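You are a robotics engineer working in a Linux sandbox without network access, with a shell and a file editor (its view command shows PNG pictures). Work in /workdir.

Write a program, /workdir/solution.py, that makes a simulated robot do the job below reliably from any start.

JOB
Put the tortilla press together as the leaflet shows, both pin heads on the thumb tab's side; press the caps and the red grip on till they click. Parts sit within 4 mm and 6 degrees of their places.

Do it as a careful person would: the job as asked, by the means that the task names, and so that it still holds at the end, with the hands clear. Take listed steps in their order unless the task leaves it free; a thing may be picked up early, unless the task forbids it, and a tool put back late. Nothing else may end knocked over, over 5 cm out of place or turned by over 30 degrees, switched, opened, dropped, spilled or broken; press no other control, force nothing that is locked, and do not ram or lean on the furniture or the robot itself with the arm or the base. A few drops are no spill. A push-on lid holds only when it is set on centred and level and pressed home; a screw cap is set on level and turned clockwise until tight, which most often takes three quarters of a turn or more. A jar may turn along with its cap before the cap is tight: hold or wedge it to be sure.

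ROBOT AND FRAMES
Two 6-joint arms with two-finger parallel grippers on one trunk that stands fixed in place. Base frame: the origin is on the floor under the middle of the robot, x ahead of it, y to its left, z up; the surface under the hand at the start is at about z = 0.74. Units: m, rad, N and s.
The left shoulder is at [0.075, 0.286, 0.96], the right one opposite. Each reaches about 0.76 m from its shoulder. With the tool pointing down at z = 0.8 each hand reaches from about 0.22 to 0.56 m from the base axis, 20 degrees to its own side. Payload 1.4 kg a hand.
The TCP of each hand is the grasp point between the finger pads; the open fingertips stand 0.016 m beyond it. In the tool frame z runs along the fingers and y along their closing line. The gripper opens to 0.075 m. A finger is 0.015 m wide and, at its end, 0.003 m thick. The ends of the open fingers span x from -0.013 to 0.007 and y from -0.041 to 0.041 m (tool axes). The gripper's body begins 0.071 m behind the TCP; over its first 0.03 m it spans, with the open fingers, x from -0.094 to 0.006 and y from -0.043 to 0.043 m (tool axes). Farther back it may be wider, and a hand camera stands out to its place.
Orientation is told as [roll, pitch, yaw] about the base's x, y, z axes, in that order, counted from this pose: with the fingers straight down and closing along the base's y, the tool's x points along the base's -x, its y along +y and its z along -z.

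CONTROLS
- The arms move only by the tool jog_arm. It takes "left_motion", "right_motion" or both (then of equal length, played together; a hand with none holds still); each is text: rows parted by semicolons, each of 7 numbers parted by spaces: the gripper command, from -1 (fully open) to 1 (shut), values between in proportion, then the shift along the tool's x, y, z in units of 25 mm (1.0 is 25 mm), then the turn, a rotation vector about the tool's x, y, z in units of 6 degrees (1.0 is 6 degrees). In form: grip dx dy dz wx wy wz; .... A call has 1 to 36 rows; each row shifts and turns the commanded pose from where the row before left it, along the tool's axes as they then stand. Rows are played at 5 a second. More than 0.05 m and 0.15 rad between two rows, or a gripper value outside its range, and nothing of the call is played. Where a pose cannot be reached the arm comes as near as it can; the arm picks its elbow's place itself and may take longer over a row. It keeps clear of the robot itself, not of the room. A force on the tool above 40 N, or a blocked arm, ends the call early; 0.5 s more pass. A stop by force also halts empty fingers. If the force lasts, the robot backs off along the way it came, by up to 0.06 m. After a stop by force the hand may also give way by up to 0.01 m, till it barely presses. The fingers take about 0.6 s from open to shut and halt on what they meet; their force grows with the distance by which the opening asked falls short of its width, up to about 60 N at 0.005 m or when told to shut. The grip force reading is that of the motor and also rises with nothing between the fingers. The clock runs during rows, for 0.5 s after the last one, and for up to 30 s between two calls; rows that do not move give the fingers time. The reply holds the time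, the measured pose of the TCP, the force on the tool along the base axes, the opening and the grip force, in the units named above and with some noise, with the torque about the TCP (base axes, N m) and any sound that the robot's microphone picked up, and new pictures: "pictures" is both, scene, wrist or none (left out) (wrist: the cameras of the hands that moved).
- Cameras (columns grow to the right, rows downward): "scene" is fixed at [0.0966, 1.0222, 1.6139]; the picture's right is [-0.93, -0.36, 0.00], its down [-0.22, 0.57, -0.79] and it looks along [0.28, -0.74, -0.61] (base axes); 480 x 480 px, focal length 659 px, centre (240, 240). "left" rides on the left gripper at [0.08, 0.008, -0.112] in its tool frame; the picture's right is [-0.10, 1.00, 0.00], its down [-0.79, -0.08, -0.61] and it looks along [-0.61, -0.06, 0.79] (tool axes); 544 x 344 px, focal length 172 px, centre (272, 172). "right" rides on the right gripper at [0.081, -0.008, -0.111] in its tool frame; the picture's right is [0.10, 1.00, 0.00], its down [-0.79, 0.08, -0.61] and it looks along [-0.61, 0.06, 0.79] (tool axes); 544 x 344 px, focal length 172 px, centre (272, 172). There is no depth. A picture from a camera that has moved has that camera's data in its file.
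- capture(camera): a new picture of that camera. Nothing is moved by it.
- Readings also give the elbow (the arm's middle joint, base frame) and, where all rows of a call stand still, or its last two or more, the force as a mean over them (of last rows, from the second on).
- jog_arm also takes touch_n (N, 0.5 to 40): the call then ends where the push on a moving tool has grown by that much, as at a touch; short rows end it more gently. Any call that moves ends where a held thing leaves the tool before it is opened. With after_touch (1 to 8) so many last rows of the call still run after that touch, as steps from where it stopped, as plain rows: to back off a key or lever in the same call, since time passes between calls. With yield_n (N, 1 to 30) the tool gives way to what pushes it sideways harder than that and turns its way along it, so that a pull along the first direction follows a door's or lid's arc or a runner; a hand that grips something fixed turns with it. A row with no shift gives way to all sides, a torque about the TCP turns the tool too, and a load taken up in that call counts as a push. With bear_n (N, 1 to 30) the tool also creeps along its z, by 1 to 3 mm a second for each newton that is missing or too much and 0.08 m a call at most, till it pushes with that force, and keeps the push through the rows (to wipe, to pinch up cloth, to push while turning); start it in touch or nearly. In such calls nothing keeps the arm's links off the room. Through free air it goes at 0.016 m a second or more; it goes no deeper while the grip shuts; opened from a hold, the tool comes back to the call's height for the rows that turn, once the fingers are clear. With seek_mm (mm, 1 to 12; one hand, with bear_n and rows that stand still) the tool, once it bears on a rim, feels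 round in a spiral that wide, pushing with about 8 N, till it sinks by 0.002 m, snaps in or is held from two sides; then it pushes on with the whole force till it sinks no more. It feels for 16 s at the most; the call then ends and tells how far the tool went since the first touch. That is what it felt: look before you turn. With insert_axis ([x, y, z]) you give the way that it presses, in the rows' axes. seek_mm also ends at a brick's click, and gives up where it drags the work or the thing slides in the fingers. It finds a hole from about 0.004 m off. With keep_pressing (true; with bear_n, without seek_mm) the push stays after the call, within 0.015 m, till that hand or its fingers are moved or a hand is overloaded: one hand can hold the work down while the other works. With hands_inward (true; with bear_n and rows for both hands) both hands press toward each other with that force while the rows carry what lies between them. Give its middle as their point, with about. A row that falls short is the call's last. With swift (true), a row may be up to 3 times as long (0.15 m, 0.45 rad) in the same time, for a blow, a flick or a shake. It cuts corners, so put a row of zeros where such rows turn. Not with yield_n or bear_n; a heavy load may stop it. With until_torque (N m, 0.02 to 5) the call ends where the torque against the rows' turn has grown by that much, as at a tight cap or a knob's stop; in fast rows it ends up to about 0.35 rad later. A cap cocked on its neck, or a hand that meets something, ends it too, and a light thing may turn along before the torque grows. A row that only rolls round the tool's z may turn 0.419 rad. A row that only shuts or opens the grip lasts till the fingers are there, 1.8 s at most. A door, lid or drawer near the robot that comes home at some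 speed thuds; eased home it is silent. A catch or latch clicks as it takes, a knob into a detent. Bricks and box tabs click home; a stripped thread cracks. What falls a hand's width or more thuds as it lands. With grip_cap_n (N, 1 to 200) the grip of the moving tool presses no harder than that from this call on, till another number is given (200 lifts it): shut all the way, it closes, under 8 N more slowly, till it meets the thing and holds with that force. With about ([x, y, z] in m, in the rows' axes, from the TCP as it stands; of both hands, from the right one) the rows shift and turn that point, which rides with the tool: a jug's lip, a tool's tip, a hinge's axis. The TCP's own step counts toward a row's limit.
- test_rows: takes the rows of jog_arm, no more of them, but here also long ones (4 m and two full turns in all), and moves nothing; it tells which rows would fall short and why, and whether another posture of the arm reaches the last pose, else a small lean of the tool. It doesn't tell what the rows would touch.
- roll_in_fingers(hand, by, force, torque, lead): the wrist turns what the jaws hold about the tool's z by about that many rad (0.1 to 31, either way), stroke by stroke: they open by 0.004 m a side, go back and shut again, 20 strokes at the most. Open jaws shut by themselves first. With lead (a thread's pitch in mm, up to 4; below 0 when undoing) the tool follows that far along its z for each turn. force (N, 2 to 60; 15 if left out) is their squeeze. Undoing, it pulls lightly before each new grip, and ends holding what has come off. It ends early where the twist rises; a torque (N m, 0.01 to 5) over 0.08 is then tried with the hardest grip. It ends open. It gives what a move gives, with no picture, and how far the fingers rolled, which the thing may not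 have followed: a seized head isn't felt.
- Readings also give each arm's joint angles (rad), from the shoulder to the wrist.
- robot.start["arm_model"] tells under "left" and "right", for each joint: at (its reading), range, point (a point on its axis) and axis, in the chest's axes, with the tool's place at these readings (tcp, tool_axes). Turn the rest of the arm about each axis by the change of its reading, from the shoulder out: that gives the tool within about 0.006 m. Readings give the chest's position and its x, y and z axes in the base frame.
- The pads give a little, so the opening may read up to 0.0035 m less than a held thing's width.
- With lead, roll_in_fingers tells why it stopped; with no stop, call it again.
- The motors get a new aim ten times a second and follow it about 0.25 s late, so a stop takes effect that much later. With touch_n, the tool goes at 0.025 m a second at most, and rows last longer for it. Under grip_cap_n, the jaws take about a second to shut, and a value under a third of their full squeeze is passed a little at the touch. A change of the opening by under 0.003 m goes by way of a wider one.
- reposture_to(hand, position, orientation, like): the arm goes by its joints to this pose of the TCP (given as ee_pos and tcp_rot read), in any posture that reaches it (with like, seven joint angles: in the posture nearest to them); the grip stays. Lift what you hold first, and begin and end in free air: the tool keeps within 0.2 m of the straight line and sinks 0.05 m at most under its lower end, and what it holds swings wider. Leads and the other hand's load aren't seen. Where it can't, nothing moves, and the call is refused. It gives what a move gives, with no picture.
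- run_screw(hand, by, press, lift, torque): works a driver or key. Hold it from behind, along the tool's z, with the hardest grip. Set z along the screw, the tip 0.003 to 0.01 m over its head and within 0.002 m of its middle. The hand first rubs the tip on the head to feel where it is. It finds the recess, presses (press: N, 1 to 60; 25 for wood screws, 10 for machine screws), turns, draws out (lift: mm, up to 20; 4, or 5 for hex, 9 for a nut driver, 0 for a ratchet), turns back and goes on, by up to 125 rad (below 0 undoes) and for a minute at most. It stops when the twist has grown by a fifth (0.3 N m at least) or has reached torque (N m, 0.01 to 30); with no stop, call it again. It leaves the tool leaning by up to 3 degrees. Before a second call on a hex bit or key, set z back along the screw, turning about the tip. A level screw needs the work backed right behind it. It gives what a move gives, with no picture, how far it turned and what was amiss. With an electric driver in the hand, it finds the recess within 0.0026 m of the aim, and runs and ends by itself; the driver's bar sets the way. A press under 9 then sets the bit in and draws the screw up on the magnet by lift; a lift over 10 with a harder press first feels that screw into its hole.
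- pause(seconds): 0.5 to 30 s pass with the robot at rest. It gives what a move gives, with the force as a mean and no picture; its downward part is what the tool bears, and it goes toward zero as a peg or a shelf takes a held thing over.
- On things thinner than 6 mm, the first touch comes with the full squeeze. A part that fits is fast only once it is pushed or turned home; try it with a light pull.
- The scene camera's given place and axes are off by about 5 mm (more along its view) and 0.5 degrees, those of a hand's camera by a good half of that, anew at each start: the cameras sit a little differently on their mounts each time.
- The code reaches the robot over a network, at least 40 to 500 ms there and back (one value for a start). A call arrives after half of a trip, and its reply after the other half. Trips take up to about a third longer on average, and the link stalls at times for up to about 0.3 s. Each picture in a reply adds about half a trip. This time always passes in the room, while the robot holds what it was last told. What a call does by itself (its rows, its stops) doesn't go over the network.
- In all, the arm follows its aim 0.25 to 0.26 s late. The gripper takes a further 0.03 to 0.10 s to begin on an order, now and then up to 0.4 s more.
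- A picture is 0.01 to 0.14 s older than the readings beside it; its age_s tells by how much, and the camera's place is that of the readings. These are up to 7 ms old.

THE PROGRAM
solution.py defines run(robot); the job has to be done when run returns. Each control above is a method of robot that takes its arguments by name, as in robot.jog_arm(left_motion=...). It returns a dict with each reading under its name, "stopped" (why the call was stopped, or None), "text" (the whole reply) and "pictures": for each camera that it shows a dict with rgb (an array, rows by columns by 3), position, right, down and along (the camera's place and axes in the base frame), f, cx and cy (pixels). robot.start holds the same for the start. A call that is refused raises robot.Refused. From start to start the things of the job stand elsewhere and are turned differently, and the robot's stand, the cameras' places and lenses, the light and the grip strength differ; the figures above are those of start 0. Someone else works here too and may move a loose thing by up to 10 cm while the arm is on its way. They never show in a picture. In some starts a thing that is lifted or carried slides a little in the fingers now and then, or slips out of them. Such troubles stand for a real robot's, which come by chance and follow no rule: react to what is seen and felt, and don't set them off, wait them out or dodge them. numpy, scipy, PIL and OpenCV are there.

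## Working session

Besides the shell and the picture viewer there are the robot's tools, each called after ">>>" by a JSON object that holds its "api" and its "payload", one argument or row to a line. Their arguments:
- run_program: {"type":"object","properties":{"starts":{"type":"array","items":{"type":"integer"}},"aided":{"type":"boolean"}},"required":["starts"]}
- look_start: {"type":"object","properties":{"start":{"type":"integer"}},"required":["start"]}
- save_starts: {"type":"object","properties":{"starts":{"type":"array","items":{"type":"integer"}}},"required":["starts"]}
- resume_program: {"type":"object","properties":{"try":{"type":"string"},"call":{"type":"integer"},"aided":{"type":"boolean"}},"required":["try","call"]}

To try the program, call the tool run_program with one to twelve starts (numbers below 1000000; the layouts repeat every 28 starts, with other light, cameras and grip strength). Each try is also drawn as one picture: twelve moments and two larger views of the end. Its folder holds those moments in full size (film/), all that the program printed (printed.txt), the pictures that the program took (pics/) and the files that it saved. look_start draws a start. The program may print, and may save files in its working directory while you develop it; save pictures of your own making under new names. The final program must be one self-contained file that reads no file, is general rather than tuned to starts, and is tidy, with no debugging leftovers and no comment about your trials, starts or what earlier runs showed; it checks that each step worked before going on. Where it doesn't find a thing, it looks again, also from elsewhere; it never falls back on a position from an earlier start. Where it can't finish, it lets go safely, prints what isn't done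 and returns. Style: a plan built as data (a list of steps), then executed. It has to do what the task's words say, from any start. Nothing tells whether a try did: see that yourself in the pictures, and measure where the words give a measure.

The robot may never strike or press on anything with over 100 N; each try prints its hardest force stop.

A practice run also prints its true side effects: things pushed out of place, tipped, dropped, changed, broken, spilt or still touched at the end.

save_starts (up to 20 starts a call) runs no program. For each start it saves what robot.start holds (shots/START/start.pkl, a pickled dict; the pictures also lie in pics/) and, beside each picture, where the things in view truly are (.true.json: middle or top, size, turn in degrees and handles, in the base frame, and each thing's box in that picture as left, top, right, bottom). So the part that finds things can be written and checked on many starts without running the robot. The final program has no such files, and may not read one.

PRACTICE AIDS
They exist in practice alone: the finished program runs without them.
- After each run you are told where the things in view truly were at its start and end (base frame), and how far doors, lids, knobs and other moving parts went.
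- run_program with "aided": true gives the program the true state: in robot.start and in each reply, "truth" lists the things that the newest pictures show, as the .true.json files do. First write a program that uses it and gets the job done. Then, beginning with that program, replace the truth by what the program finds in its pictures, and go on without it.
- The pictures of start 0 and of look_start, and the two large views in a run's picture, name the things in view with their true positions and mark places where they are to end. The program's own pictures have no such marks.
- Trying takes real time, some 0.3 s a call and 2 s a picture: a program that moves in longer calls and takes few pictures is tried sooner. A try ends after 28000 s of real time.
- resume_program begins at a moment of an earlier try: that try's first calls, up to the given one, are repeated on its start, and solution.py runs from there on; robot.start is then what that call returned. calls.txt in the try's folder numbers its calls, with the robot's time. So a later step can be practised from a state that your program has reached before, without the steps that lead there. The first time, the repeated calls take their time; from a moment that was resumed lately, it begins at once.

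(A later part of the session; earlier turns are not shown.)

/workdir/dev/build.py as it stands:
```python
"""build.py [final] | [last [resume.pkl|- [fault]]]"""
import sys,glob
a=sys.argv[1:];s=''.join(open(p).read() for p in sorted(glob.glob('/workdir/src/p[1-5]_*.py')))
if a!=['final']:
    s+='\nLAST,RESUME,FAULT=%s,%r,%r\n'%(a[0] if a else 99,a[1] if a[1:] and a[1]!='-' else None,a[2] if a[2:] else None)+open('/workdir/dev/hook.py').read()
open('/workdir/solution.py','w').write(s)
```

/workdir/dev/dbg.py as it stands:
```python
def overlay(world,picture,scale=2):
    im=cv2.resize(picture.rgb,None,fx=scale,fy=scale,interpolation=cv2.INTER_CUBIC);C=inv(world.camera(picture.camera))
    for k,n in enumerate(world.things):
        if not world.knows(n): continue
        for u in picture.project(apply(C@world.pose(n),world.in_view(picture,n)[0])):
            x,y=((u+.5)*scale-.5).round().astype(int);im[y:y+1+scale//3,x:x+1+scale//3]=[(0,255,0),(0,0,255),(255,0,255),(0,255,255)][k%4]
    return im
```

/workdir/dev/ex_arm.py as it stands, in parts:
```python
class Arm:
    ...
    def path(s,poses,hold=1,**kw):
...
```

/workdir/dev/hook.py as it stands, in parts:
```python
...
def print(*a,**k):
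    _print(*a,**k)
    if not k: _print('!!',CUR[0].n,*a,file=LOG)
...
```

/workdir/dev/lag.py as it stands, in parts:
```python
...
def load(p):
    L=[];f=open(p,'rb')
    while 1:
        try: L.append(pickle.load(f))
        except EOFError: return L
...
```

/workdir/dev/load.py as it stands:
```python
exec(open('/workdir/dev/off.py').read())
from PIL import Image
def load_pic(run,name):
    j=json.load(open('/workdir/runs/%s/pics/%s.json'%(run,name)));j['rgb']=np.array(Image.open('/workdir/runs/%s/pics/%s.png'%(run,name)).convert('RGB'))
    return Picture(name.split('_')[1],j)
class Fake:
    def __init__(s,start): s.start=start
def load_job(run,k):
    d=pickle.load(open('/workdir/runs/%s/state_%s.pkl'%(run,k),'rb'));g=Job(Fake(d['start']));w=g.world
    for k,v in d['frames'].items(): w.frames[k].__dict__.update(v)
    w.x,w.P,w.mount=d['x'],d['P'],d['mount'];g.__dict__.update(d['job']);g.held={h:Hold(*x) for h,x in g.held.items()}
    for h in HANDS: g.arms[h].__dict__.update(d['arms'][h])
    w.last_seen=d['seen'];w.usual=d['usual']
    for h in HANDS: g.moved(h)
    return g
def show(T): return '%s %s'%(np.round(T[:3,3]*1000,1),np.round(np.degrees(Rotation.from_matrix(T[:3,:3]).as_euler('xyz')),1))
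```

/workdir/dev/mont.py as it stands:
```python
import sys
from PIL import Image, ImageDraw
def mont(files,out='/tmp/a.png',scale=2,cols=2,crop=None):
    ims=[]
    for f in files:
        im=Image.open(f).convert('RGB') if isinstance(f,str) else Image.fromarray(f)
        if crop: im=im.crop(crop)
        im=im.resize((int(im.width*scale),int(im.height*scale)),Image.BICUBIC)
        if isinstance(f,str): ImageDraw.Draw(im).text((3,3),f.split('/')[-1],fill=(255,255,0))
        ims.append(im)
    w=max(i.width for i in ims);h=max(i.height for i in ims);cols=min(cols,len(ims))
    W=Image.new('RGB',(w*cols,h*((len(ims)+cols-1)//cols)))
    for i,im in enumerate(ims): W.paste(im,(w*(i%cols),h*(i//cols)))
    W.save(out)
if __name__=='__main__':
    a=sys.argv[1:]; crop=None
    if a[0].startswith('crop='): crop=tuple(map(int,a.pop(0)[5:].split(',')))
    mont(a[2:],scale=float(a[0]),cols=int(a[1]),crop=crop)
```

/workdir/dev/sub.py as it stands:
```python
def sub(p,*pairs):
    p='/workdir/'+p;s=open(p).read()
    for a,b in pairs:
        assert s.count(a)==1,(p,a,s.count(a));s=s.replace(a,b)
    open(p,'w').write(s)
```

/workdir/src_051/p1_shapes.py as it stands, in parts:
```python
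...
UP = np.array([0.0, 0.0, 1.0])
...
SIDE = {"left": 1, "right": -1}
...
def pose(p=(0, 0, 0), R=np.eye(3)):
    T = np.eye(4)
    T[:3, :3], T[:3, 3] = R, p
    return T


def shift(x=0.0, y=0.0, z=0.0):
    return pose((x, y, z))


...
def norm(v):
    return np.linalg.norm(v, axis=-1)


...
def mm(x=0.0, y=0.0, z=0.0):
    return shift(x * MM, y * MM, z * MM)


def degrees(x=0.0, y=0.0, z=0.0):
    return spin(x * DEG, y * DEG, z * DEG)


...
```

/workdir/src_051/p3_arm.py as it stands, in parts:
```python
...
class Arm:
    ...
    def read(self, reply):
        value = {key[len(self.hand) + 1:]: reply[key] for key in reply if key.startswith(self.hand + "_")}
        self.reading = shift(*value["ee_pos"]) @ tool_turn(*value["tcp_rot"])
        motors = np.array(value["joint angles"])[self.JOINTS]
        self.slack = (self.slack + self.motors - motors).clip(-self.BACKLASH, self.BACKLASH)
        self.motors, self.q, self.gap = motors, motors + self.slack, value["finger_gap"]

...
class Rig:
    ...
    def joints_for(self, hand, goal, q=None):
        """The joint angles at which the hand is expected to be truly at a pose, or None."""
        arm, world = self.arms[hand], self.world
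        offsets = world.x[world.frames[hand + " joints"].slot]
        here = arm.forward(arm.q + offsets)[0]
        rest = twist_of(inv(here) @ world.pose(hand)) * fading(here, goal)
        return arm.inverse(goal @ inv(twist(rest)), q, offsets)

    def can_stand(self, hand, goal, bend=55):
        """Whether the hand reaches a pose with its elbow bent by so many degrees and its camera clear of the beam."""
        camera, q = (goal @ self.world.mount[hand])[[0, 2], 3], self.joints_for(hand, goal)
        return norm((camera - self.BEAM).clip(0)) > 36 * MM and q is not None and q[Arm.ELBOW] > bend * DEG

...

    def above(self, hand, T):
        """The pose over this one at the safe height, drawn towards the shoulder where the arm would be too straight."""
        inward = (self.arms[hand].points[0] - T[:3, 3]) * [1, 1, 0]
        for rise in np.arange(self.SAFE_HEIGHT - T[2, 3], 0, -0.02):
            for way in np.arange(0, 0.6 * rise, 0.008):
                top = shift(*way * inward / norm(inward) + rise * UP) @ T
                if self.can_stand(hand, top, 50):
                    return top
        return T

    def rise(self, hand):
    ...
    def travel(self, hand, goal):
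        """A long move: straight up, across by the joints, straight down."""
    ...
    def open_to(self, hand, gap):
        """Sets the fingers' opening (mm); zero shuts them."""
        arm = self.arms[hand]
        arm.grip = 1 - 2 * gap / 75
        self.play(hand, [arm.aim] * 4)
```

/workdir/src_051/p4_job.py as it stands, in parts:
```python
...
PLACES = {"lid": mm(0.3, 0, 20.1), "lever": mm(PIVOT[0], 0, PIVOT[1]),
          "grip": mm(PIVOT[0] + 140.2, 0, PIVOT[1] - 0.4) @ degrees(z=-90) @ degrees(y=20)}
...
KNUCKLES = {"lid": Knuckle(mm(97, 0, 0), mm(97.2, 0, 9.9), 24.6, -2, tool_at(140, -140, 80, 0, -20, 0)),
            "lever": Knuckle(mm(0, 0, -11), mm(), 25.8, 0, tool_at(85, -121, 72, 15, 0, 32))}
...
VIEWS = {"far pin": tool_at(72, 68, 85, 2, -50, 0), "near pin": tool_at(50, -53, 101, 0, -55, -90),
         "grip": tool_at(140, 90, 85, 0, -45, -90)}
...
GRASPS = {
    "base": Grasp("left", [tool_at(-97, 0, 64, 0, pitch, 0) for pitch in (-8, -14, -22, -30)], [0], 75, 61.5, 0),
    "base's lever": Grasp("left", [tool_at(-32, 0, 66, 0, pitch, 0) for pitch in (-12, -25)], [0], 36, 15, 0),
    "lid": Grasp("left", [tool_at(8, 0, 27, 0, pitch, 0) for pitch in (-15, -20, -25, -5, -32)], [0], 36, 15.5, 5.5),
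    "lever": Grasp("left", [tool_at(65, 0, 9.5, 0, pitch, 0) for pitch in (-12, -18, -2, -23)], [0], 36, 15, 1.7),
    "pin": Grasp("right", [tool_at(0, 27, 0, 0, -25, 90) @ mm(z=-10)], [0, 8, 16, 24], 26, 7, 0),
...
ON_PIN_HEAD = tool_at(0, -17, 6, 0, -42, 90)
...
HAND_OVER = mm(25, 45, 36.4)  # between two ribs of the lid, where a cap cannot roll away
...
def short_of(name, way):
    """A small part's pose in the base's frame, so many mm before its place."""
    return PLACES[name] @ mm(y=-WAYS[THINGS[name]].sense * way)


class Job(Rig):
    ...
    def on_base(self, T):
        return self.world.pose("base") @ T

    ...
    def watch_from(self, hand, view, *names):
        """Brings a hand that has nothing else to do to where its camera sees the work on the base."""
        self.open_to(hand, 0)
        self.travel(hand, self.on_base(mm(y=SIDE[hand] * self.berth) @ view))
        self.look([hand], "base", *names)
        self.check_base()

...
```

```bash
cd /workdir && cat dev/off.py; cat > dev/reach.py <<'E'
"""reach of every pose that is used at the base, over base poses and the starts' joint offsets"""
exec(open('/workdir/dev/load.py').read())
def poses():
    P={}
    for n,k in KNUCKLES.items():
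        P['view '+n]=('right',k.view)
        for i,h in enumerate(GRASPS[n].poses[:3]):
            if i==0 or i==2: P['%s%d'%(n,i)]=('left',PLACES[n]@h)
    for n,v in VIEWS.items(): P['view '+n]=('left',v)
    for n in('far pin','near pin'):
        for way in(92,37):
            for lean in(0,24): P['%s %d l%d'%(n,way,lean)]=('right',short_of(n,way)@degrees(y=0)@GRASPS['pin'].poses[0])
        for way in(60,0): P['%s head %d'%(n,way)]=('right',short_of(n,way)@ON_PIN_HEAD)
    for n in('far cap','near cap'):
        for way in(38,0): P['%s %d'%(n,way)]=('left',short_of(n,way)@GRASPS["cap's sides"].poses[0])
    for i in(0,3): P['hand over %d'%i]=('right',HAND_OVER@degrees(x=5)@GRASPS['cap'].poses[i])
    P['take over']=('left',HAND_OVER@GRASPS["cap's sides"].poses[0])
    for way in(72,0): P['grip %d'%way]=('right',short_of('grip',way)@GRASPS['grip'].poses[0])
    return {k:v for k,v in P.items() if 'l24' not in k}
if __name__=='__main__':
    runs=[os.path.basename(os.path.dirname(f)) for f in sorted(glob.glob('/workdir/runs/05[23]_*/state_5.pkl'))]
    g=load_job('053_start8403',5);print(show(g.world.pose('base')),np.degrees(g.world.x[g.world.frames['right joints'].slot]).round(1))
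    a=g.arms['right'];print('low',np.degrees(a.low).round(),'high',np.degrees(a.high).round())
    B=g.world.pose('base')
    for d in(0,-10,-20,-30):
        q=g.joints_for('right',mm(d)@B@KNUCKLES['lever'].view);print(d,None if q is None else np.degrees(q).round())
    jobs=[load_job(r,5) for r in runs[::2]]+[g]
    cases=[(345,0,0),(345,55,0),(345,-55,0),(370,55,0),(370,-55,0),(385,55,0),(385,0,0),(385,-55,0),(365,60,6),(365,60,-6),(365,-60,6),(365,-60,-6),(345,55,15),(345,-55,-15),(305,0,0),(305,55,0),(305,-55,0),(345,95,0),(345,-95,0)]
    print(' '*18+' '.join('%3d'%c[0] for c in cases));print(' '*18+' '.join('%3d'%c[1] for c in cases));print(' '*18+' '.join('%3d'%c[2] for c in cases))
    for n,(h,T) in poses().items():
        row=[]
        for x,y,a in cases:
            G=mm(x,y,740)@degrees(z=a)@T;qs=[j.joints_for(h,G) for j in jobs];bad=sum(q is None for q in qs)
            row.append('X%-2d'%bad if bad else '%3d'%np.degrees(min(q[2] for q in qs)))
        print('%-17s'%n,' '.join(row))
E
OMP_NUM_THREADS=1 python3 dev/reach.py
```

```text
import sys,pickle,json,time,glob,os; sys.path.insert(0,'/workdir/dev')
from mont import mont
exec(''.join(open('/workdir/'+p).read() for p in sorted(glob.glob('src/p[1-4]_*.py',root_dir='/workdir')))+open('/workdir/dev/dbg.py').read())
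from geo import true_pose
np.set_printoptions(linewidth=200,suppress=True,precision=2)
def tp(x,y,z,r,p,w): return shift(x,y,z)@tool_turn(r*DEG,p*DEG,w*DEG)
def depth_in(solids, points): return np.max([(s[:, 3] - points @ s[:, :3].T).min(1) for s in solids], 0)
[367.3  59.6 740.4] [0.  0.2 4. ] [-0.4 -0.8  1.1 -1.1 -2.3 -0.9]
low [-142.  -82.   31.  -85.    8. -115.] high [170. 115. 172.  85. 175. 115.]
0 None
-10 [28. 67. 40. 75. 77. -8.]
-20 [28. 64. 48. 72. 77. -7.]
-30 [29. 61. 54. 69. 77. -7.]
                  345 345 345 370 370 385 385 385 365 365 365 365 345 345 305 305 305 345 345
                    0  55 -55  55 -55  55   0 -55  60  60 -60 -60  55 -55   0  55 -55  95 -95
                    0   0   0   0   0   0   0   0   6  -6   6  -6  15 -15   0   0   0   0   0
view lid           87  79  94  69  85  63  73  80  62  78  81  93  58 107 100  91 105  70  96
lid0               93 105  78  99  71  96  83  67 101 102  70  71 105  79 101 114  86 113  63
lid2              102 115  88 110  82 106  94  79 111 113  80  84 111  91 109 122  95 122  74
view lever         69  59  76  44  64 X1   48  57 X11  60  58  76 X13  94  85  76  90  48  78
lever0             98 110  82 104  77 101  89  73 106 107  75  78 107  85 105 117  90 117  69
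lever2             88 101  72  95  65  91  78  60  97  97  65  65 101  72  97 109  82 108  57
view far pin      124 133 112 128 107 125 116 105 130 130 106 108 132 112 130 140 118 139 102
view near pin     105 112  96 105  89 100  94  84 111 102  93  85 121  84 115 122 105 115  87
view grip          85  86  81  76  71  70  68  64  88  67  84  59 108  46  98 100  94  85  76
far pin 92 l0      95  88 100  79  91  74  82  86  72  88  87 100  67 115 107 100 111  81 101
far pin 37 l0      88  78  95  69  87  62  74  82  62  76  84  94  60 107 100  90 107  68  99
far pin head 60   103 100 104  92  96  86  90  90  83 102  88 106  74 124 115 112 116  96 102
far pin head 0     99  93 103  85  95  79  86  90  77  94  89 104  72 119 111 105 115  87 104
near pin 92 l0    141 133 147 128 142 125 133 138 126 130 140 146 127 152 148 139 155 126 149
near pin 37 l0    133 123 141 118 136 116 125 133 118 118 136 139 121 142 139 129 148 114 146
near pin head 60  152 147 153 142 147 139 143 144 138 146 142 155 134 X1  161 155 162 142 152
near pin head 0   146 138 152 134 146 131 138 143 132 135 143 151 131 158 154 145 160 131 153
far cap 38         96 100  90  92  81  86  82  76 100  86  90  73 116  68 108 112 102 101  83
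far cap 0          92  97  84  89  75  84  78  69  97  85  83  67 111  64 104 109  96 100  76
near cap 38       143 148 135 143 131 139 135 128 147 140 132 128 154 128 150 156 142 150 128
near cap 0        138 145 129 140 124 136 130 121 143 138 125 123 148 124 145 152 135 148 121
hand over 0        87  70 101  63  95  58  77  92  64  60  99  97  73  98  96  79 109  52 109
hand over 3       108  92 121  88 117  86 102 115  91  83 122 116 101 113 113  97 127  78 130
take over         114 119 106 112 100 108 103  95 118 109 105  95 130  93 124 129 116 121  99
grip 72            87  75  96  66  88  60  74  83  61  73  86  94  62 105  99  88 107  64 100
grip 0            107  96 115  90 109  85  96 105  87  92 108 113  89 120 116 105 124  86 120
```

```bash
cd /workdir && python3 - <<'E'
exec(open('dev/sub.py').read())
sub('src/p3_arm.py',
('''    def above(self, hand, T):
        """The pose over this one at the safe height, drawn towards the shoulder where the arm would be too straight."""
        inward = (self.arms[hand].points[0] - T[:3, 3]) * [1, 1, 0]
        for rise in np.arange(self.SAFE_HEIGHT - T[2, 3], 0, -0.02):
            for way in np.arange(0, 0.6 * rise, 0.008):
                top = shift(*way * inward / norm(inward) + rise * UP) @ T
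                if self.can_stand(hand, top, 50):
                    return top
        return T
''','''    def drawn_in(self, hand, T, most):
        """A pose, and then the same pose nearer and nearer to the hand's shoulder, by up to so many m."""
        inward = (self.arms[hand].points[0] - T[:3, 3]) * [1, 1, 0]
        return [shift(*way * inward / norm(inward)) @ T for way in np.arange(0, most, 0.008)]

    def above(self, hand, T):
        """The pose over this one at the safe height, drawn towards the shoulder where the arm would be too straight."""
        rises = np.arange(self.SAFE_HEIGHT - T[2, 3], 0, -0.02)
        tops = (top for rise in rises for top in self.drawn_in(hand, shift(z=rise) @ T, 0.6 * rise))
        return next((top for top in tops if self.can_stand(hand, top, 50)), T)
'''))
sub('src/p4_job.py',
('''        self.open_to(hand, 0)
        self.travel(hand, self.on_base(mm(y=SIDE[hand] * self.berth) @ view))
''','''        views = self.drawn_in(hand, self.on_base(mm(y=SIDE[hand] * self.berth) @ view), 0.07)
        self.open_to(hand, 0)
        self.travel(hand, next((T for T in views if self.can_stand(hand, T, 50)), views[0]))
'''))
E
cat > /tmp/t.py <<'E'
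exec(open('/workdir/dev/load.py').read())
g=load_job('053_start8403',5)
for x,y,a in[(367,60,4),(385,55,0),(345,55,15),(370,55,0),(345,0,0)]:
    vs=g.drawn_in('right',mm(x,y,740)@degrees(z=a)@KNUCKLES['lever'].view,0.07);print((x,y,a),[int(g.can_stand('right',T,50)) for T in vs])
E
OMP_NUM_THREADS=1 python3 /tmp/t.py; awk '/===== 4/{f=1} /===== 5/{f=0} f' runs/053_start5625/dev.txt | grep -v '^[0-9]* jog' | cut -c1-150 | awk '/^> |^< |^!!/{printf "%s; ", $0; next} /trim/{printf "T%s ", $2; next} {printf "%s ", $1}' | fold -w 220; echo; awk '/===== 6/{f=1} /===== 7/{f=0} f' runs/053_start8413/dev.txt | grep -v '^[0-9]* jog' | cut -c1-150 | awk '/^> |^< |^!!/{printf "%s; ", $0; next} /trim/{printf "T%s ", $2; next} {printf "%s ", $1}' | fold -w 220; echo; for k in pin cap grip; do OMP_NUM_THREADS=1 python3 dev/enters.py $k 052 053 | tail -60 | cut -c1-120 | awk '{print}' | head -0; done; cat dev/enters.py
```

```text
(367, 60, 4) [0, 0, 0, 1, 1, 1, 1, 1, 1]
(385, 55, 0) [0, 0, 0, 1, 1, 1, 1, 1, 1]
(345, 55, 15) [0, 0, 0, 0, 0, 1, 1, 1, 1]
(370, 55, 0) [0, 1, 1, 1, 1, 1, 1, 1, 1]
(345, 0, 0) [1, 1, 1, 1, 1, 1, 1, 1, 1]
===== > hand_over far cap; 240 > grasp far cap; 244 > steer right 3.5; 246 T2 249 < steer 2.4; > steer right 1.7; 251 T1 253 < steer 2.0; 257 259 > steer right 2.5; 261 < steer 1.8; > steer right 3; 263 < steer 1.3; > re
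lease far cap; > withdraw right; 267 269 > grasp far cap; 273 > steer left 3.5; 275 < steer 2.4; > steer left 1.7; 277 T3 281 T2 284 < steer 2.5; 288 290 293 295 > push_pin far pin; > steer right 1.6; T1 298 < steer 1.1;
 > feed right -0.5; 302 304 > press_on far cap; 306 > steer left 1.8; 308 < steer 1.7; > enter left 9; 311 314 317 320 323 326 329 332 335 337 340 343 346 349 352 354 357 360 363 366 369 372 375 377 380 383 386 > feed le
ft 2.5; 388 > release far cap base; > withdraw left; > withdraw right; 407 == 
===== > grasp near pin; 381 > steer right 3.5; 383 T1 385 < steer 2.6; > steer right 1.7; 387 T2 390 < steer 1.7; 394 397 400 > steer right 1.8; 403 T1 406 < steer 1.0; > enter right 75; 410 414 418 422 426 430 434 438 4
42 446 450 454 457 461 465 469 473 477 481 485 > feed right 37; 489 493 497 501 504 > release near pin base; 509 > push_pin near pin; > steer right 1.6; 513 T2 517 < steer 1.7; > feed right -0.5; 521 525 529 533 537 541 
544 > withdraw right; == 
import sys,glob,re,numpy as np
part=sys.argv[1];V=len(sys.argv)>2 and sys.argv[2]=='v'
for run in [r for a in sys.argv[2+V:] for r in sorted(glob.glob('/workdir/runs/%s*'%a))]:
    on=0
    for l in open(run+'/dev.txt'):
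        if l.startswith('> enter '): on=1;rows=[];mouth=float(l.split()[3]);n0=None;F=[];continue
        if not on: continue
        m=re.match(r'(\d+) jog_.*F\[(.*?)\]',l)
        if m: n0=n0 or int(m[1]);n1=int(m[1])
        m=re.search(r'look .*?((?:far |near )?(?:pin|cap|grip)) \S+ ~\[(.*?)\]',l)
        if m: name=m[1];rows.append(np.array(m[2].split(),float))
        if l.startswith(('> ','!!')):
            on=0
            if rows and part in name:
                f=lambda r:'(%.1f %.1f|%.1f)'%(r[0],r[2],abs(r[1])-mouth)
                print(run[-14:],name,'calls',n1-n0,'OK ' if l.startswith('> feed') else 'BAD',*[f(r) for r in (rows if V else rows[-4:])])
```

```bash
cd /workdir && for k in pin cap grip; do echo $k $(python3 dev/enters.py $k 052 053 | awk '{for(i=1;i<=NF;i++) if($i=="calls") print $(i+1) ($(i+2)=="BAD"?"B":"")}' | sort -n | tr '\n' ' '); done; python3 dev/enters.py cap v 053_start5625 | cut -c1-700; python3 dev/enters.py pin v 053_start8413 | cut -c1-600;  python3 dev/enters.py grip v 052_start5620 052_start5622 | cut -c1-600
```

```text
pin 17 20 20 21 21 21 21 21 21 24 24 24 24 24 24 24 25 25 25 28 28 28 28 28 28 28 29 29 32 32 32 32 32 33 33 33 33 33 36 36 36 37 37 44 56 56 76
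cap 9 9 9 10 10 10 10 12 12 12 12 12 13 13 13 13 13 13 15 15 15 15 15 15 15 15 16 16 16 16 16 16 16 16 18 18 18 18 18 18 19 19 21 24 25 28 76
grip 4 5 5 8 8 9 9 9 9 9 9 9 12 12 13 17 20 27 28 28 35 52 63
/053_start5625 far cap calls 76 OK  (-2.7 -2.7|10.8) (-0.8 -0.2|7.8) (-1.2 1.2|3.9) (-5.8 -2.9|1.1) (-3.7 -1.8|1.1) (-3.1 -1.4|0.7) (-2.4 -1.6|0.6) (-2.4 -1.5|0.5) (-2.5 -1.4|0.2) (-2.9 -0.1|1.0) (-3.2 -1.7|0.9) (-2.2 -1.1|1.0) (-2.4 -1.1|0.8) (-2.5 -0.7|0.6) (-2.6 -0.5|0.2) (-2.8 -0.4|0.9) (-2.5 -3.1|0.8) (-2.8 -1.3|0.9) (-2.8 -1.1|1.0) (-2.6 -1.1|0.8) (-2.3 -1.6|0.7) (-2.1 -1.5|0.5) (-2.4 -1.7|-0.1) (-2.0 -1.0|0.8) (-2.4 -3.0|0.8) (-1.6 -1.5|1.1) (0.2 0.8|-4.7)
/053_start5625 near cap calls 15 OK  (-1.2 4.4|7.9) (0.7 0.3|4.6) (0.3 2.3|1.1) (0.4 1.1|0.1) (0.3 0.8|-0.9)
/053_start8413 far pin calls 28 OK  (-1.3 -1.6|9.6) (-0.5 -1.9|5.9) (0.6 -0.9|2.9) (-0.0 0.3|-0.9) (-0.7 -1.4|-2.1) (-0.4 -1.2|-2.2) (-0.2 -1.0|-2.5)
/053_start8413 near pin calls 76 OK  (-0.0 -0.9|10.5) (-0.4 -1.3|9.6) (-1.4 -1.6|10.5) (0.8 1.0|8.2) (-0.1 -0.9|9.0) (-0.0 -0.7|8.7) (-0.6 -0.4|7.7) (0.6 -0.5|7.6) (-0.9 -0.7|7.1) (-0.6 0.5|4.6) (-0.6 -1.3|5.0) (-0.9 -1.3|5.3) (2.4 6.1|4.9) (-1.0 4.1|3.7) (2.5 5.8|2.6) (2.1 4.4|1.3) (0.9 2.4|1.4) (-0.3 -0.6|2.0) (-2.4 0.1|0.0) (-0.9 0.1|-4.0)
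/052_start5620 grip calls 52 OK  (4.8 -2.3|5.5) (1.2 -1.0|2.7) (1.7 0.7|2.3) (1.0 1.1|2.2) (-0.6 0.2|2.3) (0.0 0.4|2.0) (0.4 -1.3|2.5) (0.4 -1.5|2.9) (3.0 -2.2|2.7) (0.8 0.4|2.5) (-0.2 3.1|1.1) (-0.4 2.3|1.0) (-0.3 0.8|1.1) (-0.6 -1.1|-5.6)
/052_start5622 grip calls 63 OK  (2.5 -1.7|3.0) (1.0 0.9|0.9) (-0.7 2.2|0.9) (-1.9 1.0|1.1) (-0.9 0.7|0.8) (-2.1 -3.2|1.4) (1.2 -1.6|1.3) (0.4 -0.3|1.1) (-0.3 0.1|1.0) (-1.8 -3.6|1.7) (-0.9 -3.4|2.2) (0.6 -2.1|1.3) (0.5 -2.2|1.3) (-0.3 -2.9|2.1) (-0.7 -3.4|2.0) (1.0 0.4|-3.5)
```

```bash
cd /workdir && python3 dev/lint.py && for a in "3" "11 0.02 4"; do OMP_NUM_THREADS=1 python3 dev/mock.py $a | tail -2; done; python3 dev/build.py 99
```

```text
1828 lines; longest 139
The press is put together.
601 calls 5 s
The press is put together.
867 calls 8 s
```

>>> {"api": "run_program", "payload": {
  "starts": [8403,11203,11211,11217,11204,11219,11222,11223,11224,11212,11218,11200]
}}

```text
start 8403: the program ran to its end; ended at 950 s after 751 calls; force stops 0; side effects: none; picture: runs/054_start8403/film.png
truly, at the start (base frame, m): press base middle [0.543, 0.086, 0.775], turned -93.0 degrees; press lid middle [0.527, 0.447, 0.769], turned -84.0 degrees; press lever middle [0.53, 0.324, 0.767], turned -84.0 degrees; brass pin middle [0.45, -0.109, 0.757], turned -180.0 degrees; brass pin middle [0.505, -0.109, 0.757], turned -180.0 degrees; lever grip middle [0.612, -0.105, 0.759], turned -180.0 degrees; pin cap middle [0.559, -0.062, 0.757], turned 180.0 degrees; pin cap middle [0.559, -0.122, 0.757], turned 180.0 degrees; pin board middle [0.525, -0.105, 0.746], turned -90.0 degrees; lid board middle [0.522, 0.409, 0.748], turned -84.0 degrees
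truly, at the end (base frame, m): press base middle [0.361, 0.058, 0.775], turned -89.0 degrees; press lid middle [0.375, 0.055, 0.773], turned -89.0 degrees; press lever middle [0.355, 0.059, 0.797], turned -89.0 degrees; brass pin middle [0.458, 0.058, 0.77], turned 1.0 degrees; brass pin middle [0.264, 0.056, 0.796], turned -179.0 degrees; lever grip middle [0.439, 0.061, 0.795], turned -89.0 degrees; pin cap middle [0.263, 0.097, 0.796], turned 1.0 degrees; pin cap middle [0.458, 0.099, 0.77], turned -180.0 degrees; lid board middle [0.522, 0.409, 0.748], turned -84.0 degrees; pin board middle [0.526, -0.104, 0.746], turned -90.0 degrees
0:7/29s 1:24/86s 2:91/243s 3:121/460s 4:119/684s 5:64/791s 6:99/950s 7:116/1149s 8:103/1303s 9:7/1312s The press is put together.

start 11203: the program ran to its end; ended at 1203 s after 766 calls; force stops 0; side effects: none; picture: runs/054_start11203/film.png
truly, at the start (base frame, m): press base middle [0.543, 0.086, 0.775], turned -93.0 degrees; press lid middle [0.528, 0.446, 0.769], turned -84.0 degrees; press lever middle [0.53, 0.324, 0.767], turned -84.0 degrees; brass pin middle [0.45, -0.109, 0.757], turned -180.0 degrees; brass pin middle [0.505, -0.109, 0.757], turned -180.0 degrees; lever grip middle [0.612, -0.105, 0.759], turned -180.0 degrees; pin cap middle [0.559, -0.062, 0.757], turned 180.0 degrees; pin cap middle [0.559, -0.122, 0.757], turned 180.0 degrees; lid board middle [0.522, 0.408, 0.748], turned -84.0 degrees
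truly, at the end (base frame, m): press base middle [0.367, 0.061, 0.775], turned -87.0 degrees; press lid middle [0.381, 0.058, 0.773], turned -86.0 degrees; press lever middle [0.36, 0.061, 0.797], turned -86.0 degrees; brass pin middle [0.463, 0.066, 0.77], turned -177.0 degrees; brass pin middle [0.269, 0.054, 0.796], turned -177.0 degrees; lever grip middle [0.444, 0.067, 0.795], turned -86.0 degrees; pin cap middle [0.267, 0.095, 0.796], turned 3.0 degrees; pin cap middle [0.461, 0.107, 0.77], turned -177.0 degrees; lid board middle [0.522, 0.408, 0.748], turned -84.0 degrees; pin board middle [0.524, -0.105, 0.746], turned -90.0 degrees
0:7/35s 1:24/152s 2:78/414s 3:119/660s 4:104/918s 5:48/1012s 6:173/1326s 7:112/1539s 8:94/1706s 9:7/1712s The press is put together.

start 11211: the program ran to its end; ended at 948 s after 716 calls; force stops 0; side effects: none; picture: runs/054_start11211/film.png
truly, at the start (base frame, m): press base middle [0.535, 0.124, 0.775], turned -99.0 degrees; press lid middle [0.536, 0.43, 0.769], turned -92.0 degrees; press lever middle [0.522, 0.308, 0.767], turned -92.0 degrees; brass pin middle [0.45, -0.109, 0.757], turned -180.0 degrees; brass pin middle [0.505, -0.109, 0.757], turned -180.0 degrees; lever grip middle [0.612, -0.105, 0.759], turned -180.0 degrees; pin cap middle [0.559, -0.062, 0.757], turned 180.0 degrees; pin cap middle [0.559, -0.122, 0.757], turned 180.0 degrees; lid board middle [0.526, 0.393, 0.748], turned -92.0 degrees; pin board middle [0.525, -0.105, 0.746], turned -90.0 degrees
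truly, at the end (base frame, m): press base middle [0.372, 0.084, 0.775], turned -88.0 degrees; press lid middle [0.386, 0.082, 0.773], turned -88.0 degrees; press lever middle [0.365, 0.084, 0.797], turned -88.0 degrees; brass pin middle [0.469, 0.087, 0.77], turned -178.0 degrees; brass pin middle [0.274, 0.081, 0.796], turned 2.0 degrees; lever grip middle [0.449, 0.087, 0.795], turned -88.0 degrees; pin cap middle [0.273, 0.122, 0.796], turned -178.0 degrees; pin cap middle [0.467, 0.128, 0.77], turned -178.0 degrees; lid board middle [0.526, 0.393, 0.748], turned -92.0 degrees; pin board middle [0.524, -0.105, 0.746], turned -90.0 degrees
0:7/34s 1:24/122s 2:70/271s 3:124/488s 4:110/727s 5:67/833s 6:120/1037s 7:115/1240s 8:72/1361s 9:7/1368s The press is put together.

start 11217: the program ran to its end; ended at 1283 s after 804 calls; force stops 0; side effects: none; picture: runs/054_start11217/film.png
truly, at the start (base frame, m): press base middle [0.528, 0.101, 0.775], turned -109.0 degrees; press lid middle [0.532, 0.425, 0.769], turned -90.0 degrees; press lever middle [0.522, 0.303, 0.767], turned -90.0 degrees; brass pin middle [0.45, -0.109, 0.757], turned -180.0 degrees; brass pin middle [0.505, -0.109, 0.757], turned -180.0 degrees; lever grip middle [0.612, -0.105, 0.759], turned -180.0 degrees; pin cap middle [0.559, -0.062, 0.757], turned 180.0 degrees; pin cap middle [0.559, -0.122, 0.757], turned 180.0 degrees; lid board middle [0.522, 0.388, 0.748], turned -90.0 degrees; pin board middle [0.525, -0.105, 0.746], turned -90.0 degrees
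truly, at the end (base frame, m): press base middle [0.341, 0.053, 0.775], turned -88.0 degrees; press lid middle [0.355, 0.05, 0.773], turned -88.0 degrees; press lever middle [0.334, 0.053, 0.797], turned -88.0 degrees; brass pin middle [0.438, 0.056, 0.77], turned -179.0 degrees; lever grip middle [0.418, 0.056, 0.795], turned -88.0 degrees; pin cap middle [0.242, 0.09, 0.796], turned -178.0 degrees; pin cap middle [0.437, 0.096, 0.77], turned 1.0 degrees; lid board middle [0.522, 0.388, 0.748], turned -90.0 degrees; pin board middle [0.53, -0.104, 0.746], turned -90.0 degrees
0:7/37s 1:21/144s 2:58/364s 3:104/581s 4:107/863s 5:63/981s 6:106/1206s 7:124/1456s press the red grip on: the grip sticks 55 mm before its place
8:68/1822s 9:7/1829s The press is put together.

start 11204: the program ran to its end; ended at 1022 s after 662 calls; force stops 0; side effects: none; picture: runs/054_start11204/film.png
truly, at the start (base frame, m): press base middle [0.538, 0.056, 0.775], turned -78.0 degrees; press lid middle [0.549, 0.381, 0.769], turned -96.0 degrees; press lever middle [0.525, 0.261, 0.767], turned -96.0 degrees; brass pin middle [0.436, -0.165, 0.757], turned -178.0 degrees; brass pin middle [0.491, -0.163, 0.757], turned -178.0 degrees; lever grip middle [0.598, -0.155, 0.759], turned -178.0 degrees; pin cap middle [0.544, -0.114, 0.757], turned -178.0 degrees; pin cap middle [0.546, -0.174, 0.757], turned -178.0 degrees; lid board middle [0.535, 0.345, 0.748], turned -96.0 degrees; pin board middle [0.511, -0.158, 0.746], turned -88.0 degrees
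truly, at the end (base frame, m): press base middle [0.37, 0.022, 0.775], turned -91.0 degrees; press lid middle [0.384, 0.018, 0.773], turned -91.0 degrees; press lever middle [0.364, 0.022, 0.797], turned -92.0 degrees; brass pin middle [0.467, 0.019, 0.77], turned 179.0 degrees; lever grip middle [0.447, 0.02, 0.795], turned -92.0 degrees; pin cap middle [0.274, 0.065, 0.796], turned -1.0 degrees; pin cap middle [0.468, 0.06, 0.77], turned 178.0 degrees; lid board middle [0.535, 0.345, 0.748], turned -96.0 degrees; pin board middle [0.511, -0.159, 0.746], turned -88.0 degrees
0:7/32s 1:32/101s 2:62/236s 3:103/453s 4:107/688s 5:71/827s 6:88/985s 7:114/1189s 8:71/1315s 9:7/1323s The press is put together.

start 11219: the program ran to its end; ended at 1020 s after 721 calls; force stops 0; side effects: none; picture: runs/054_start11219/film.png
truly, at the start (base frame, m): press base middle [0.546, 0.072, 0.775], turned -91.0 degrees; press lid middle [0.535, 0.385, 0.769], turned -91.0 degrees; press lever middle [0.522, 0.263, 0.767], turned -91.0 degrees; brass pin middle [0.45, -0.159, 0.757], turned -180.0 degrees; brass pin middle [0.505, -0.159, 0.757], turned -180.0 degrees; lever grip middle [0.612, -0.155, 0.759], turned -180.0 degrees; pin cap middle [0.559, -0.112, 0.757], turned 180.0 degrees; pin cap middle [0.559, -0.172, 0.757], turned 180.0 degrees; lid board middle [0.525, 0.348, 0.748], turned -91.0 degrees
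truly, at the end (base frame, m): press base middle [0.363, 0.034, 0.775], turned -89.0 degrees; press lid middle [0.377, 0.03, 0.773], turned -88.0 degrees; press lever middle [0.357, 0.035, 0.797], turned -88.0 degrees; brass pin middle [0.46, 0.035, 0.77], turned -179.0 degrees; lever grip middle [0.44, 0.037, 0.795], turned -88.0 degrees; pin cap middle [0.265, 0.072, 0.796], turned 1.0 degrees; pin cap middle [0.459, 0.076, 0.77], turned -179.0 degrees; lid board middle [0.525, 0.348, 0.748], turned -91.0 degrees; pin board middle [0.525, -0.156, 0.746], turned -90.0 degrees
0:7/48s 1:24/130s 2:80/373s 3:98/549s 4:112/816s 5:63/927s 6:121/1147s 7:129/1367s 8:80/1498s 9:7/1506s The press is put together.

start 11222: the program ran to its end; ended at 988 s after 671 calls; force stops 0; side effects: none; picture: runs/054_start11222/film.png
truly, at the start (base frame, m): press base middle [0.537, -0.044, 0.775], turned -90.0 degrees; press lid middle [0.548, 0.23, 0.769], turned -91.0 degrees; press lever middle [0.536, 0.108, 0.767], turned -91.0 degrees; brass pin middle [0.45, -0.309, 0.757], turned -180.0 degrees; brass pin middle [0.505, -0.309, 0.757], turned -180.0 degrees; lever grip middle [0.612, -0.305, 0.759], turned -180.0 degrees; pin cap middle [0.559, -0.262, 0.757], turned 180.0 degrees; pin cap middle [0.559, -0.322, 0.757], turned 180.0 degrees; lid board middle [0.538, 0.193, 0.748], turned -91.0 degrees; pin board middle [0.525, -0.305, 0.746], turned -90.0 degrees
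truly, at the end (base frame, m): press base middle [0.357, -0.026, 0.775], turned -90.0 degrees; press lid middle [0.371, -0.029, 0.773], turned -90.0 degrees; press lever middle [0.351, -0.025, 0.797], turned -90.0 degrees; brass pin middle [0.454, -0.027, 0.77], turned 179.0 degrees; lever grip middle [0.435, -0.026, 0.795], turned -90.0 degrees; pin cap middle [0.455, 0.014, 0.77], turned -1.0 degrees; pin cap middle [0.26, 0.015, 0.796], turned 0.0 degrees; pin board middle [0.526, -0.305, 0.746], turned -90.0 degrees; lid board middle [0.538, 0.193, 0.748], turned -91.0 degrees
0:7/33s draw the base within reach: the base does not show where it was
1:27/151s 2:69/290s 3:113/511s 4:94/724s 5:55/826s 6:106/1025s 7:99/1209s 8:84/1365s 9:7/1375s The press is put together.

start 11223: the program ran to its end; ended at 1158 s after 723 calls; force stops 0; side effects: none; picture: runs/054_start11223/film.png
truly, at the start (base frame, m): press base middle [0.502, -0.068, 0.775], turned -97.0 degrees; press lid middle [0.524, 0.278, 0.769], turned -83.0 degrees; press lever middle [0.529, 0.156, 0.767], turned -83.0 degrees; brass pin middle [0.45, -0.259, 0.757], turned -180.0 degrees; brass pin middle [0.505, -0.259, 0.757], turned -180.0 degrees; lever grip middle [0.612, -0.255, 0.759], turned -180.0 degrees; pin cap middle [0.559, -0.212, 0.757], turned 180.0 degrees; pin cap middle [0.559, -0.272, 0.757], turned 180.0 degrees; pin board middle [0.525, -0.255, 0.746], turned -90.0 degrees; lid board middle [0.519, 0.24, 0.748], turned -83.0 degrees
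truly, at the end (base frame, m): press base middle [0.363, -0.034, 0.775], turned -91.0 degrees; press lid middle [0.378, -0.037, 0.773], turned -91.0 degrees; press lever middle [0.357, -0.033, 0.797], turned -91.0 degrees; brass pin middle [0.46, -0.036, 0.77], turned 179.0 degrees; lever grip middle [0.441, -0.034, 0.795], turned -91.0 degrees; pin cap middle [0.267, 0.008, 0.796], turned 179.0 degrees; pin cap middle [0.461, 0.005, 0.77], turned 179.0 degrees; pin board middle [0.524, -0.254, 0.746], turned -90.0 degrees; lid board middle [0.519, 0.24, 0.748], turned -83.0 degrees
0:7/46s 1:24/142s 2:72/381s 3:99/586s 4:128/908s 5:58/1017s 6:136/1277s 7:119/1509s 8:73/1656s 9:7/1663s The press is put together.

start 11224: the program ran to its end; ended at 258 s after 155 calls; force stops 0; side effects: none; picture: runs/054_start11224/film.png
truly, at the start (base frame, m): press base middle [0.496, -0.096, 0.775], turned -92.0 degrees; press lid middle [0.554, 0.224, 0.769], turned -94.0 degrees; press lever middle [0.535, 0.102, 0.767], turned -94.0 degrees; brass pin middle [0.45, -0.309, 0.757], turned -180.0 degrees; brass pin middle [0.505, -0.309, 0.757], turned -180.0 degrees; lever grip middle [0.612, -0.305, 0.759], turned -180.0 degrees; pin cap middle [0.559, -0.262, 0.757], turned 180.0 degrees; pin cap middle [0.559, -0.322, 0.757], turned 180.0 degrees; lid board middle [0.542, 0.187, 0.748], turned -94.0 degrees
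truly, at the end (base frame, m): press base middle [0.312, -0.125, 0.775], turned -86.0 degrees; press lid middle [0.552, 0.221, 0.769], turned -94.0 degrees; press lever middle [0.535, 0.102, 0.767], turned -94.0 degrees; brass pin middle [0.45, -0.309, 0.757], turned -180.0 degrees; brass pin middle [0.505, -0.309, 0.757], turned -180.0 degrees; lever grip middle [0.612, -0.305, 0.759], turned -180.0 degrees; pin cap middle [0.559, -0.262, 0.757], turned 180.0 degrees; pin cap middle [0.559, -0.322, 0.757], turned 180.0 degrees; pin board middle [0.525, -0.305, 0.746], turned -90.0 degrees; lid board middle [0.542, 0.187, 0.748], turned -94.0 degrees
0:7/41s 1:26/131s lay the lid into the low fork: the base has been moved
draw the base within reach: the base does not show where it was
draw the base within reach: the base does not show where it was
draw the base within reach: the base does not show where it was
draw the base within reach: the base does not show where it was
draw the base within reach: the base does not show where it was
draw the base within reach: the base does not show where it was
Not done: draw the base within reach; lay the lid into the low fork; push the far pin through from the thumb tab's side; press the far cap on; lay the lever into the tall fork; push the near pin through from the thumb tab's side; press the near cap on; press the red grip on; take the hands clear

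start 11212: the program ran to its end; ended at 985 s after 657 calls; force stops 0; side effects: none; picture: runs/054_start11212/film.png
truly, at the start (base frame, m): press base middle [0.522, -0.031, 0.775], turned -103.0 degrees; press lid middle [0.536, 0.277, 0.769], turned -91.0 degrees; press lever middle [0.524, 0.155, 0.767], turned -91.0 degrees; brass pin middle [0.45, -0.259, 0.757], turned -180.0 degrees; brass pin middle [0.505, -0.259, 0.757], turned -180.0 degrees; lever grip middle [0.612, -0.255, 0.759], turned -180.0 degrees; pin cap middle [0.559, -0.212, 0.757], turned 180.0 degrees; pin cap middle [0.559, -0.272, 0.757], turned 180.0 degrees; lid board middle [0.526, 0.24, 0.748], turned -91.0 degrees
truly, at the end (base frame, m): press base middle [0.361, -0.002, 0.775], turned -92.0 degrees; press lid middle [0.374, -0.005, 0.773], turned -91.0 degrees; press lever middle [0.354, -0.001, 0.797], turned -92.0 degrees; brass pin middle [0.457, -0.005, 0.77], turned 178.0 degrees; lever grip middle [0.438, -0.004, 0.795], turned -92.0 degrees; pin cap middle [0.264, 0.042, 0.796], turned 178.0 degrees; pin cap middle [0.458, 0.036, 0.77], turned -2.0 degrees; pin board middle [0.524, -0.255, 0.746], turned -90.0 degrees; lid board middle [0.526, 0.24, 0.748], turned -91.0 degrees
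0:7/33s 1:29/130s 2:61/260s 3:86/432s 4:127/731s 5:61/843s 6:94/1019s 7:119/1243s 8:66/1364s 9:7/1373s The press is put together.

start 11218: the program ran to its end; ended at 971 s after 683 calls; force stops 0; side effects: none; picture: runs/054_start11218/film.png
truly, at the start (base frame, m): press base middle [0.536, 0.003, 0.775], turned -74.0 degrees; press lid middle [0.522, 0.354, 0.769], turned -83.0 degrees; press lever middle [0.528, 0.231, 0.767], turned -83.0 degrees; brass pin middle [0.45, -0.209, 0.757], turned -180.0 degrees; brass pin middle [0.505, -0.209, 0.757], turned -180.0 degrees; lever grip middle [0.612, -0.205, 0.759], turned -180.0 degrees; pin cap middle [0.559, -0.162, 0.757], turned 180.0 degrees; pin cap middle [0.559, -0.222, 0.757], turned 180.0 degrees; lid board middle [0.517, 0.316, 0.748], turned -83.0 degrees; pin board middle [0.525, -0.205, 0.746], turned -90.0 degrees
truly, at the end (base frame, m): press base middle [0.355, -0.006, 0.775], turned -92.0 degrees; press lid middle [0.369, -0.009, 0.773], turned -92.0 degrees; press lever middle [0.349, -0.006, 0.797], turned -92.0 degrees; brass pin middle [0.452, -0.009, 0.77], turned 178.0 degrees; brass pin middle [0.258, -0.004, 0.796], turned 178.0 degrees; lever grip middle [0.432, -0.008, 0.795], turned -92.0 degrees; pin cap middle [0.453, 0.032, 0.77], turned 178.0 degrees; pin cap middle [0.259, 0.037, 0.796], turned 178.0 degrees; lid board middle [0.517, 0.316, 0.748], turned -83.0 degrees; pin board middle [0.524, -0.205, 0.746], turned -90.0 degrees
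0:7/30s 1:41/119s 2:73/257s 3:109/468s 4:104/691s 5:46/781s 6:106/979s 7:113/1176s 8:77/1326s 9:7/1333s The press is put together.

start 11200: the program ran to its end; ended at 911 s after 690 calls; force stops 0; side effects: none; picture: runs/054_start11200/film.png
truly, at the start (base frame, m): press base middle [0.528, -0.013, 0.775], turned -88.0 degrees; press lid middle [0.519, 0.335, 0.769], turned -81.0 degrees; press lever middle [0.529, 0.212, 0.767], turned -81.0 degrees; brass pin middle [0.442, -0.211, 0.757], turned -179.0 degrees; brass pin middle [0.497, -0.21, 0.757], turned -179.0 degrees; lever grip middle [0.604, -0.204, 0.759], turned -179.0 degrees; pin cap middle [0.55, -0.161, 0.757], turned -179.0 degrees; pin cap middle [0.552, -0.221, 0.757], turned -179.0 degrees; lid board middle [0.516, 0.297, 0.748], turned -81.0 degrees; pin board middle [0.517, -0.205, 0.746], turned -89.0 degrees
truly, at the end (base frame, m): press base middle [0.356, -0.002, 0.775], turned -91.0 degrees; press lid middle [0.37, -0.006, 0.773], turned -91.0 degrees; press lever middle [0.35, -0.001, 0.797], turned -91.0 degrees; brass pin middle [0.453, -0.005, 0.77], turned 179.0 degrees; lever grip middle [0.434, -0.002, 0.795], turned -91.0 degrees; pin cap middle [0.454, 0.036, 0.77], turned 179.0 degrees; pin cap middle [0.26, 0.04, 0.796], turned 179.0 degrees; lid board middle [0.516, 0.297, 0.748], turned -81.0 degrees; pin board middle [0.516, -0.206, 0.746], turned -89.0 degrees
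0:7/28s 1:22/85s 2:66/206s 3:105/386s 4:108/630s 5:51/715s 6:122/920s 7:135/1149s 8:67/1264s 9:7/1271s The press is put together.
```

```bash
cd /workdir; awk '/===== 2/{f=1} f{print; n++} n>85{exit}' runs/054_start11224/dev.txt | cut -c1-175 | grep -v '^> withdraw'; ls runs/054_start11224/ov | tail -22 | tr '\n' ' '
```

```text
===== 2 lay the lid into the low fork
> grasp lid
34 jog_ l p[547.3 226.4 852.4] gap 75.0 F[1.0, 0.1, 2.6]
35 jog_ l p[547.9 226.1 851. ] gap 35.9 F[1.3, 0.2, 2.0]
   36 look l1.7/0.4 lid 0.81 [536.4 228.5 755.6] [-0.1  0.2 -2.3] x1
> steer left 3.5
37 jog_ l p[551.4 222.4 811.9] gap 35.9 F[0.5, 0.7, 1.7]
   38 look l1.1/0.2 lid 0.75 [536.3 228.6 755.8] [-0.1  0.3 -2.4] x2
   trim 1 calls 4.0 -> 3.0 [4.2, -1.4, 1.9]
   40 look l1.1/0.2 lid 0.71 [536.3 228.7 755.9] [-0.1  0.3 -2.5] x1
< steer 3.5
> steer left 1.7
41 jog_ l p[548.1 226.3 786. ] gap 35.9 F[0.6, -0.3, 1.8]
   42 look l0.7/0.1 lid 0.69 [536.1 228.8 756. ] [-0.1  0.4 -2.6] x1
< steer 1.4
43 jog_ l p[548.2 226.5 785.6] gap 16.1 F[-4.3, -0.1, 2.9]
44 jog_ l p[548.4 225.  786.6] gap 16.1 F[0.7, -0.5, 0.7]
45 jog_ l p[548.6 225.4 788.1] gap 16.1 F[-5.9, 0.7, -5.1]
46 jog_ l p[546.5 225.5 837.8] gap 16.1 F[-0.5, 0.6, -8.3]
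   47 look l0.0/0.0 lid 0.64 H[13.9 -0.3 25.2] [ 179.9  -14.9 -179.9] x2
48 jog_ r p[250.  -65.2 884.2] gap 0.0 F[1.8, 0.3, -2.4]
49 jog_ r p[ 482.8 -198.9  810.1] gap 0.0 F[0.7, 0.8, 1.9]
   50 look r5.5/1.8 base 0.87 [ 318.3 -119.4  740.1] [0.  0.  4.1] x3
!! 50 lay the lid into the low fork: the base has been moved
> recover
51 jog_ l p[548.  225.6 882.6] gap 16.1 F[1.6, -0.2, -7.7]
52 jog_ r p[ 484.4 -199.2  872.2] gap 0.0 F[-0.8, 0.4, -2.8]
===== 1 draw the base within reach
> drag base
53 jog_ l p[304.2 428.1 938.2] gap 15.7 F[4.0, 0.9, -3.2]
> grasp base
54 jog_ r p[ 220.3 -136.4  872.8] gap 0.0 F[2.0, -1.0, 1.9]
55 jog_ r p[ 220.4 -135.4  872.5] gap 75.0 F[0.4, -0.1, 2.1]
   56 look r3.6/0.8 base 0.65 [ 320.9 -125.   740. ] [-0.   0.   5.4] x2
> steer right 3.5
57 jog_ r p[ 219.7 -144.6  839. ] gap 75.0 F[-0.8, 1.0, 1.9]
   58 look r1.2/0.0 base 0.59 [ 320.9 -125.   740. ] [0.  0.  5.3] x3
< steer 1.0
> steer right 3
59 jog_ r p[ 217.8 -146.1  803.2] gap 75.0 F[-0.2, 0.5, 0.9]
   60 look r0.0/0.0 base 0.34 [ 320.9 -125.   740. ] [0.  0.  5.3] x3
!! 60 draw the base within reach: the base does not show where it was
> recover
61 jog_ l p[303.4 428.1 937.2] gap 15.9 F[4.8, 1.7, -4.6]
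62 jog_ r p[ 219.6 -144.3  882.6] gap 75.0 F[0.3, 0.3, -2.8]
===== 1 draw the base within reach
63 jog_ r p[ 296.  -159.2  954.6] gap 75.0 F[-2.9, -0.8, -2.7]
64 jog_ r p[ 296.  -159.3  954.8] gap 75.0 F[-4.0, -1.6, -2.6]
> search base
   65 look r0.5/0.4 base 0.75 [ 319.8 -127.6  740. ] [-0.   0.   5.4] x2
66 jog_ r p[ 291.6 -430.3  930.9] gap 75.0 F[2.7, -0.8, 1.7]
67 repo r p[ 291.6 -430.3  930.8] gap 75.0 F[-0.7, 0.4, 1.0]
68 jog_ r p[ 291.5 -430.3  930.7] gap 75.0 F[0.8, 0.4, 1.2]
> drag base
> grasp base
69 jog_ r p[ 217.9 -149.4  867.2] gap 75.0 F[1.2, -0.9, 1.8]
70 jog_ r p[ 218.1 -149.2  867.1] gap 75.0 F[0.5, -0.5, 2.3]
   71 look r1.9/0.2 base 0.60 [ 321.1 -126.7  740. ] [-0.   0.   5.5] x3
> steer right 3.5
72 jog_ r p[ 219.7 -144.5  837.9] gap 75.0 F[0.7, -1.1, 1.9]
   73 look r1.3/0.2 base 0.58 [ 321.  -126.6  740. ] [-0.   0.   5.5] x1
< steer 1.0
> steer right 3
74 jog_ r p[ 219.2 -144.   804.6] gap 75.0 F[1.0, -0.8, 2.7]
   75 look r0.0/0.0 base 0.37 [ 321.  -126.6  740. ] [-0.   0.   5.5] x3
!! 75 draw the base within reach: the base does not show where it was
> recover
76 jog_ l p[302.2 427.8 936.7] gap 15.9 F[3.0, 0.8, -3.8]
77 jog_ r p[ 220.6 -143.8  882.9] gap 75.0 F[0.1, -0.7, -2.2]
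===== 1 draw the base within reach
78 jog_ r p[ 296.9 -156.1  955.7] gap 75.0 F[-4.6, -0.3, -1.5]
79 jog_ r p[ 296.9 -156.2  955.8] gap 75.0 F[-4.3, -0.2, -0.9]
> search base
   80 look r0.1/0.1 base 0.73 [ 320.  -127.3  740. ] [-0.   0.   5.4] x2
81 jog_ r p[ 289.6 -430.5  928.5] gap 75.0 F[4.4, -0.8, 1.5]
82 repo r p[ 289.9 -430.   928.6] gap 75.0 F[0.0, 0.1, 1.1]
83 jog_ r p[ 289.9 -429.6  928.7] gap 75.0 F[-1.6, 0.5, 0.9]
> drag base
> grasp base
84 jog_ r p[ 217.3 -146.8  868.2] gap 75.0 F[0.9, 0.1, 2.2]
0058_right.jpg 0060_right.jpg 0065_right.jpg 0071_right.jpg 0073_right.jpg 0075_right.jpg 0080_right.jpg 0086_right.jpg 0088_right.jpg 0090_right.jpg 0110_right.jpg 0116_right.jpg 0118_right.jpg 0120_right.jpg 0125_right.jpg 0131_right.jpg 0133_right.jpg 0135_right.jpg 0140_right.jpg 0146_right.jpg 0148_right.jpg 0150_right.jpg 
```

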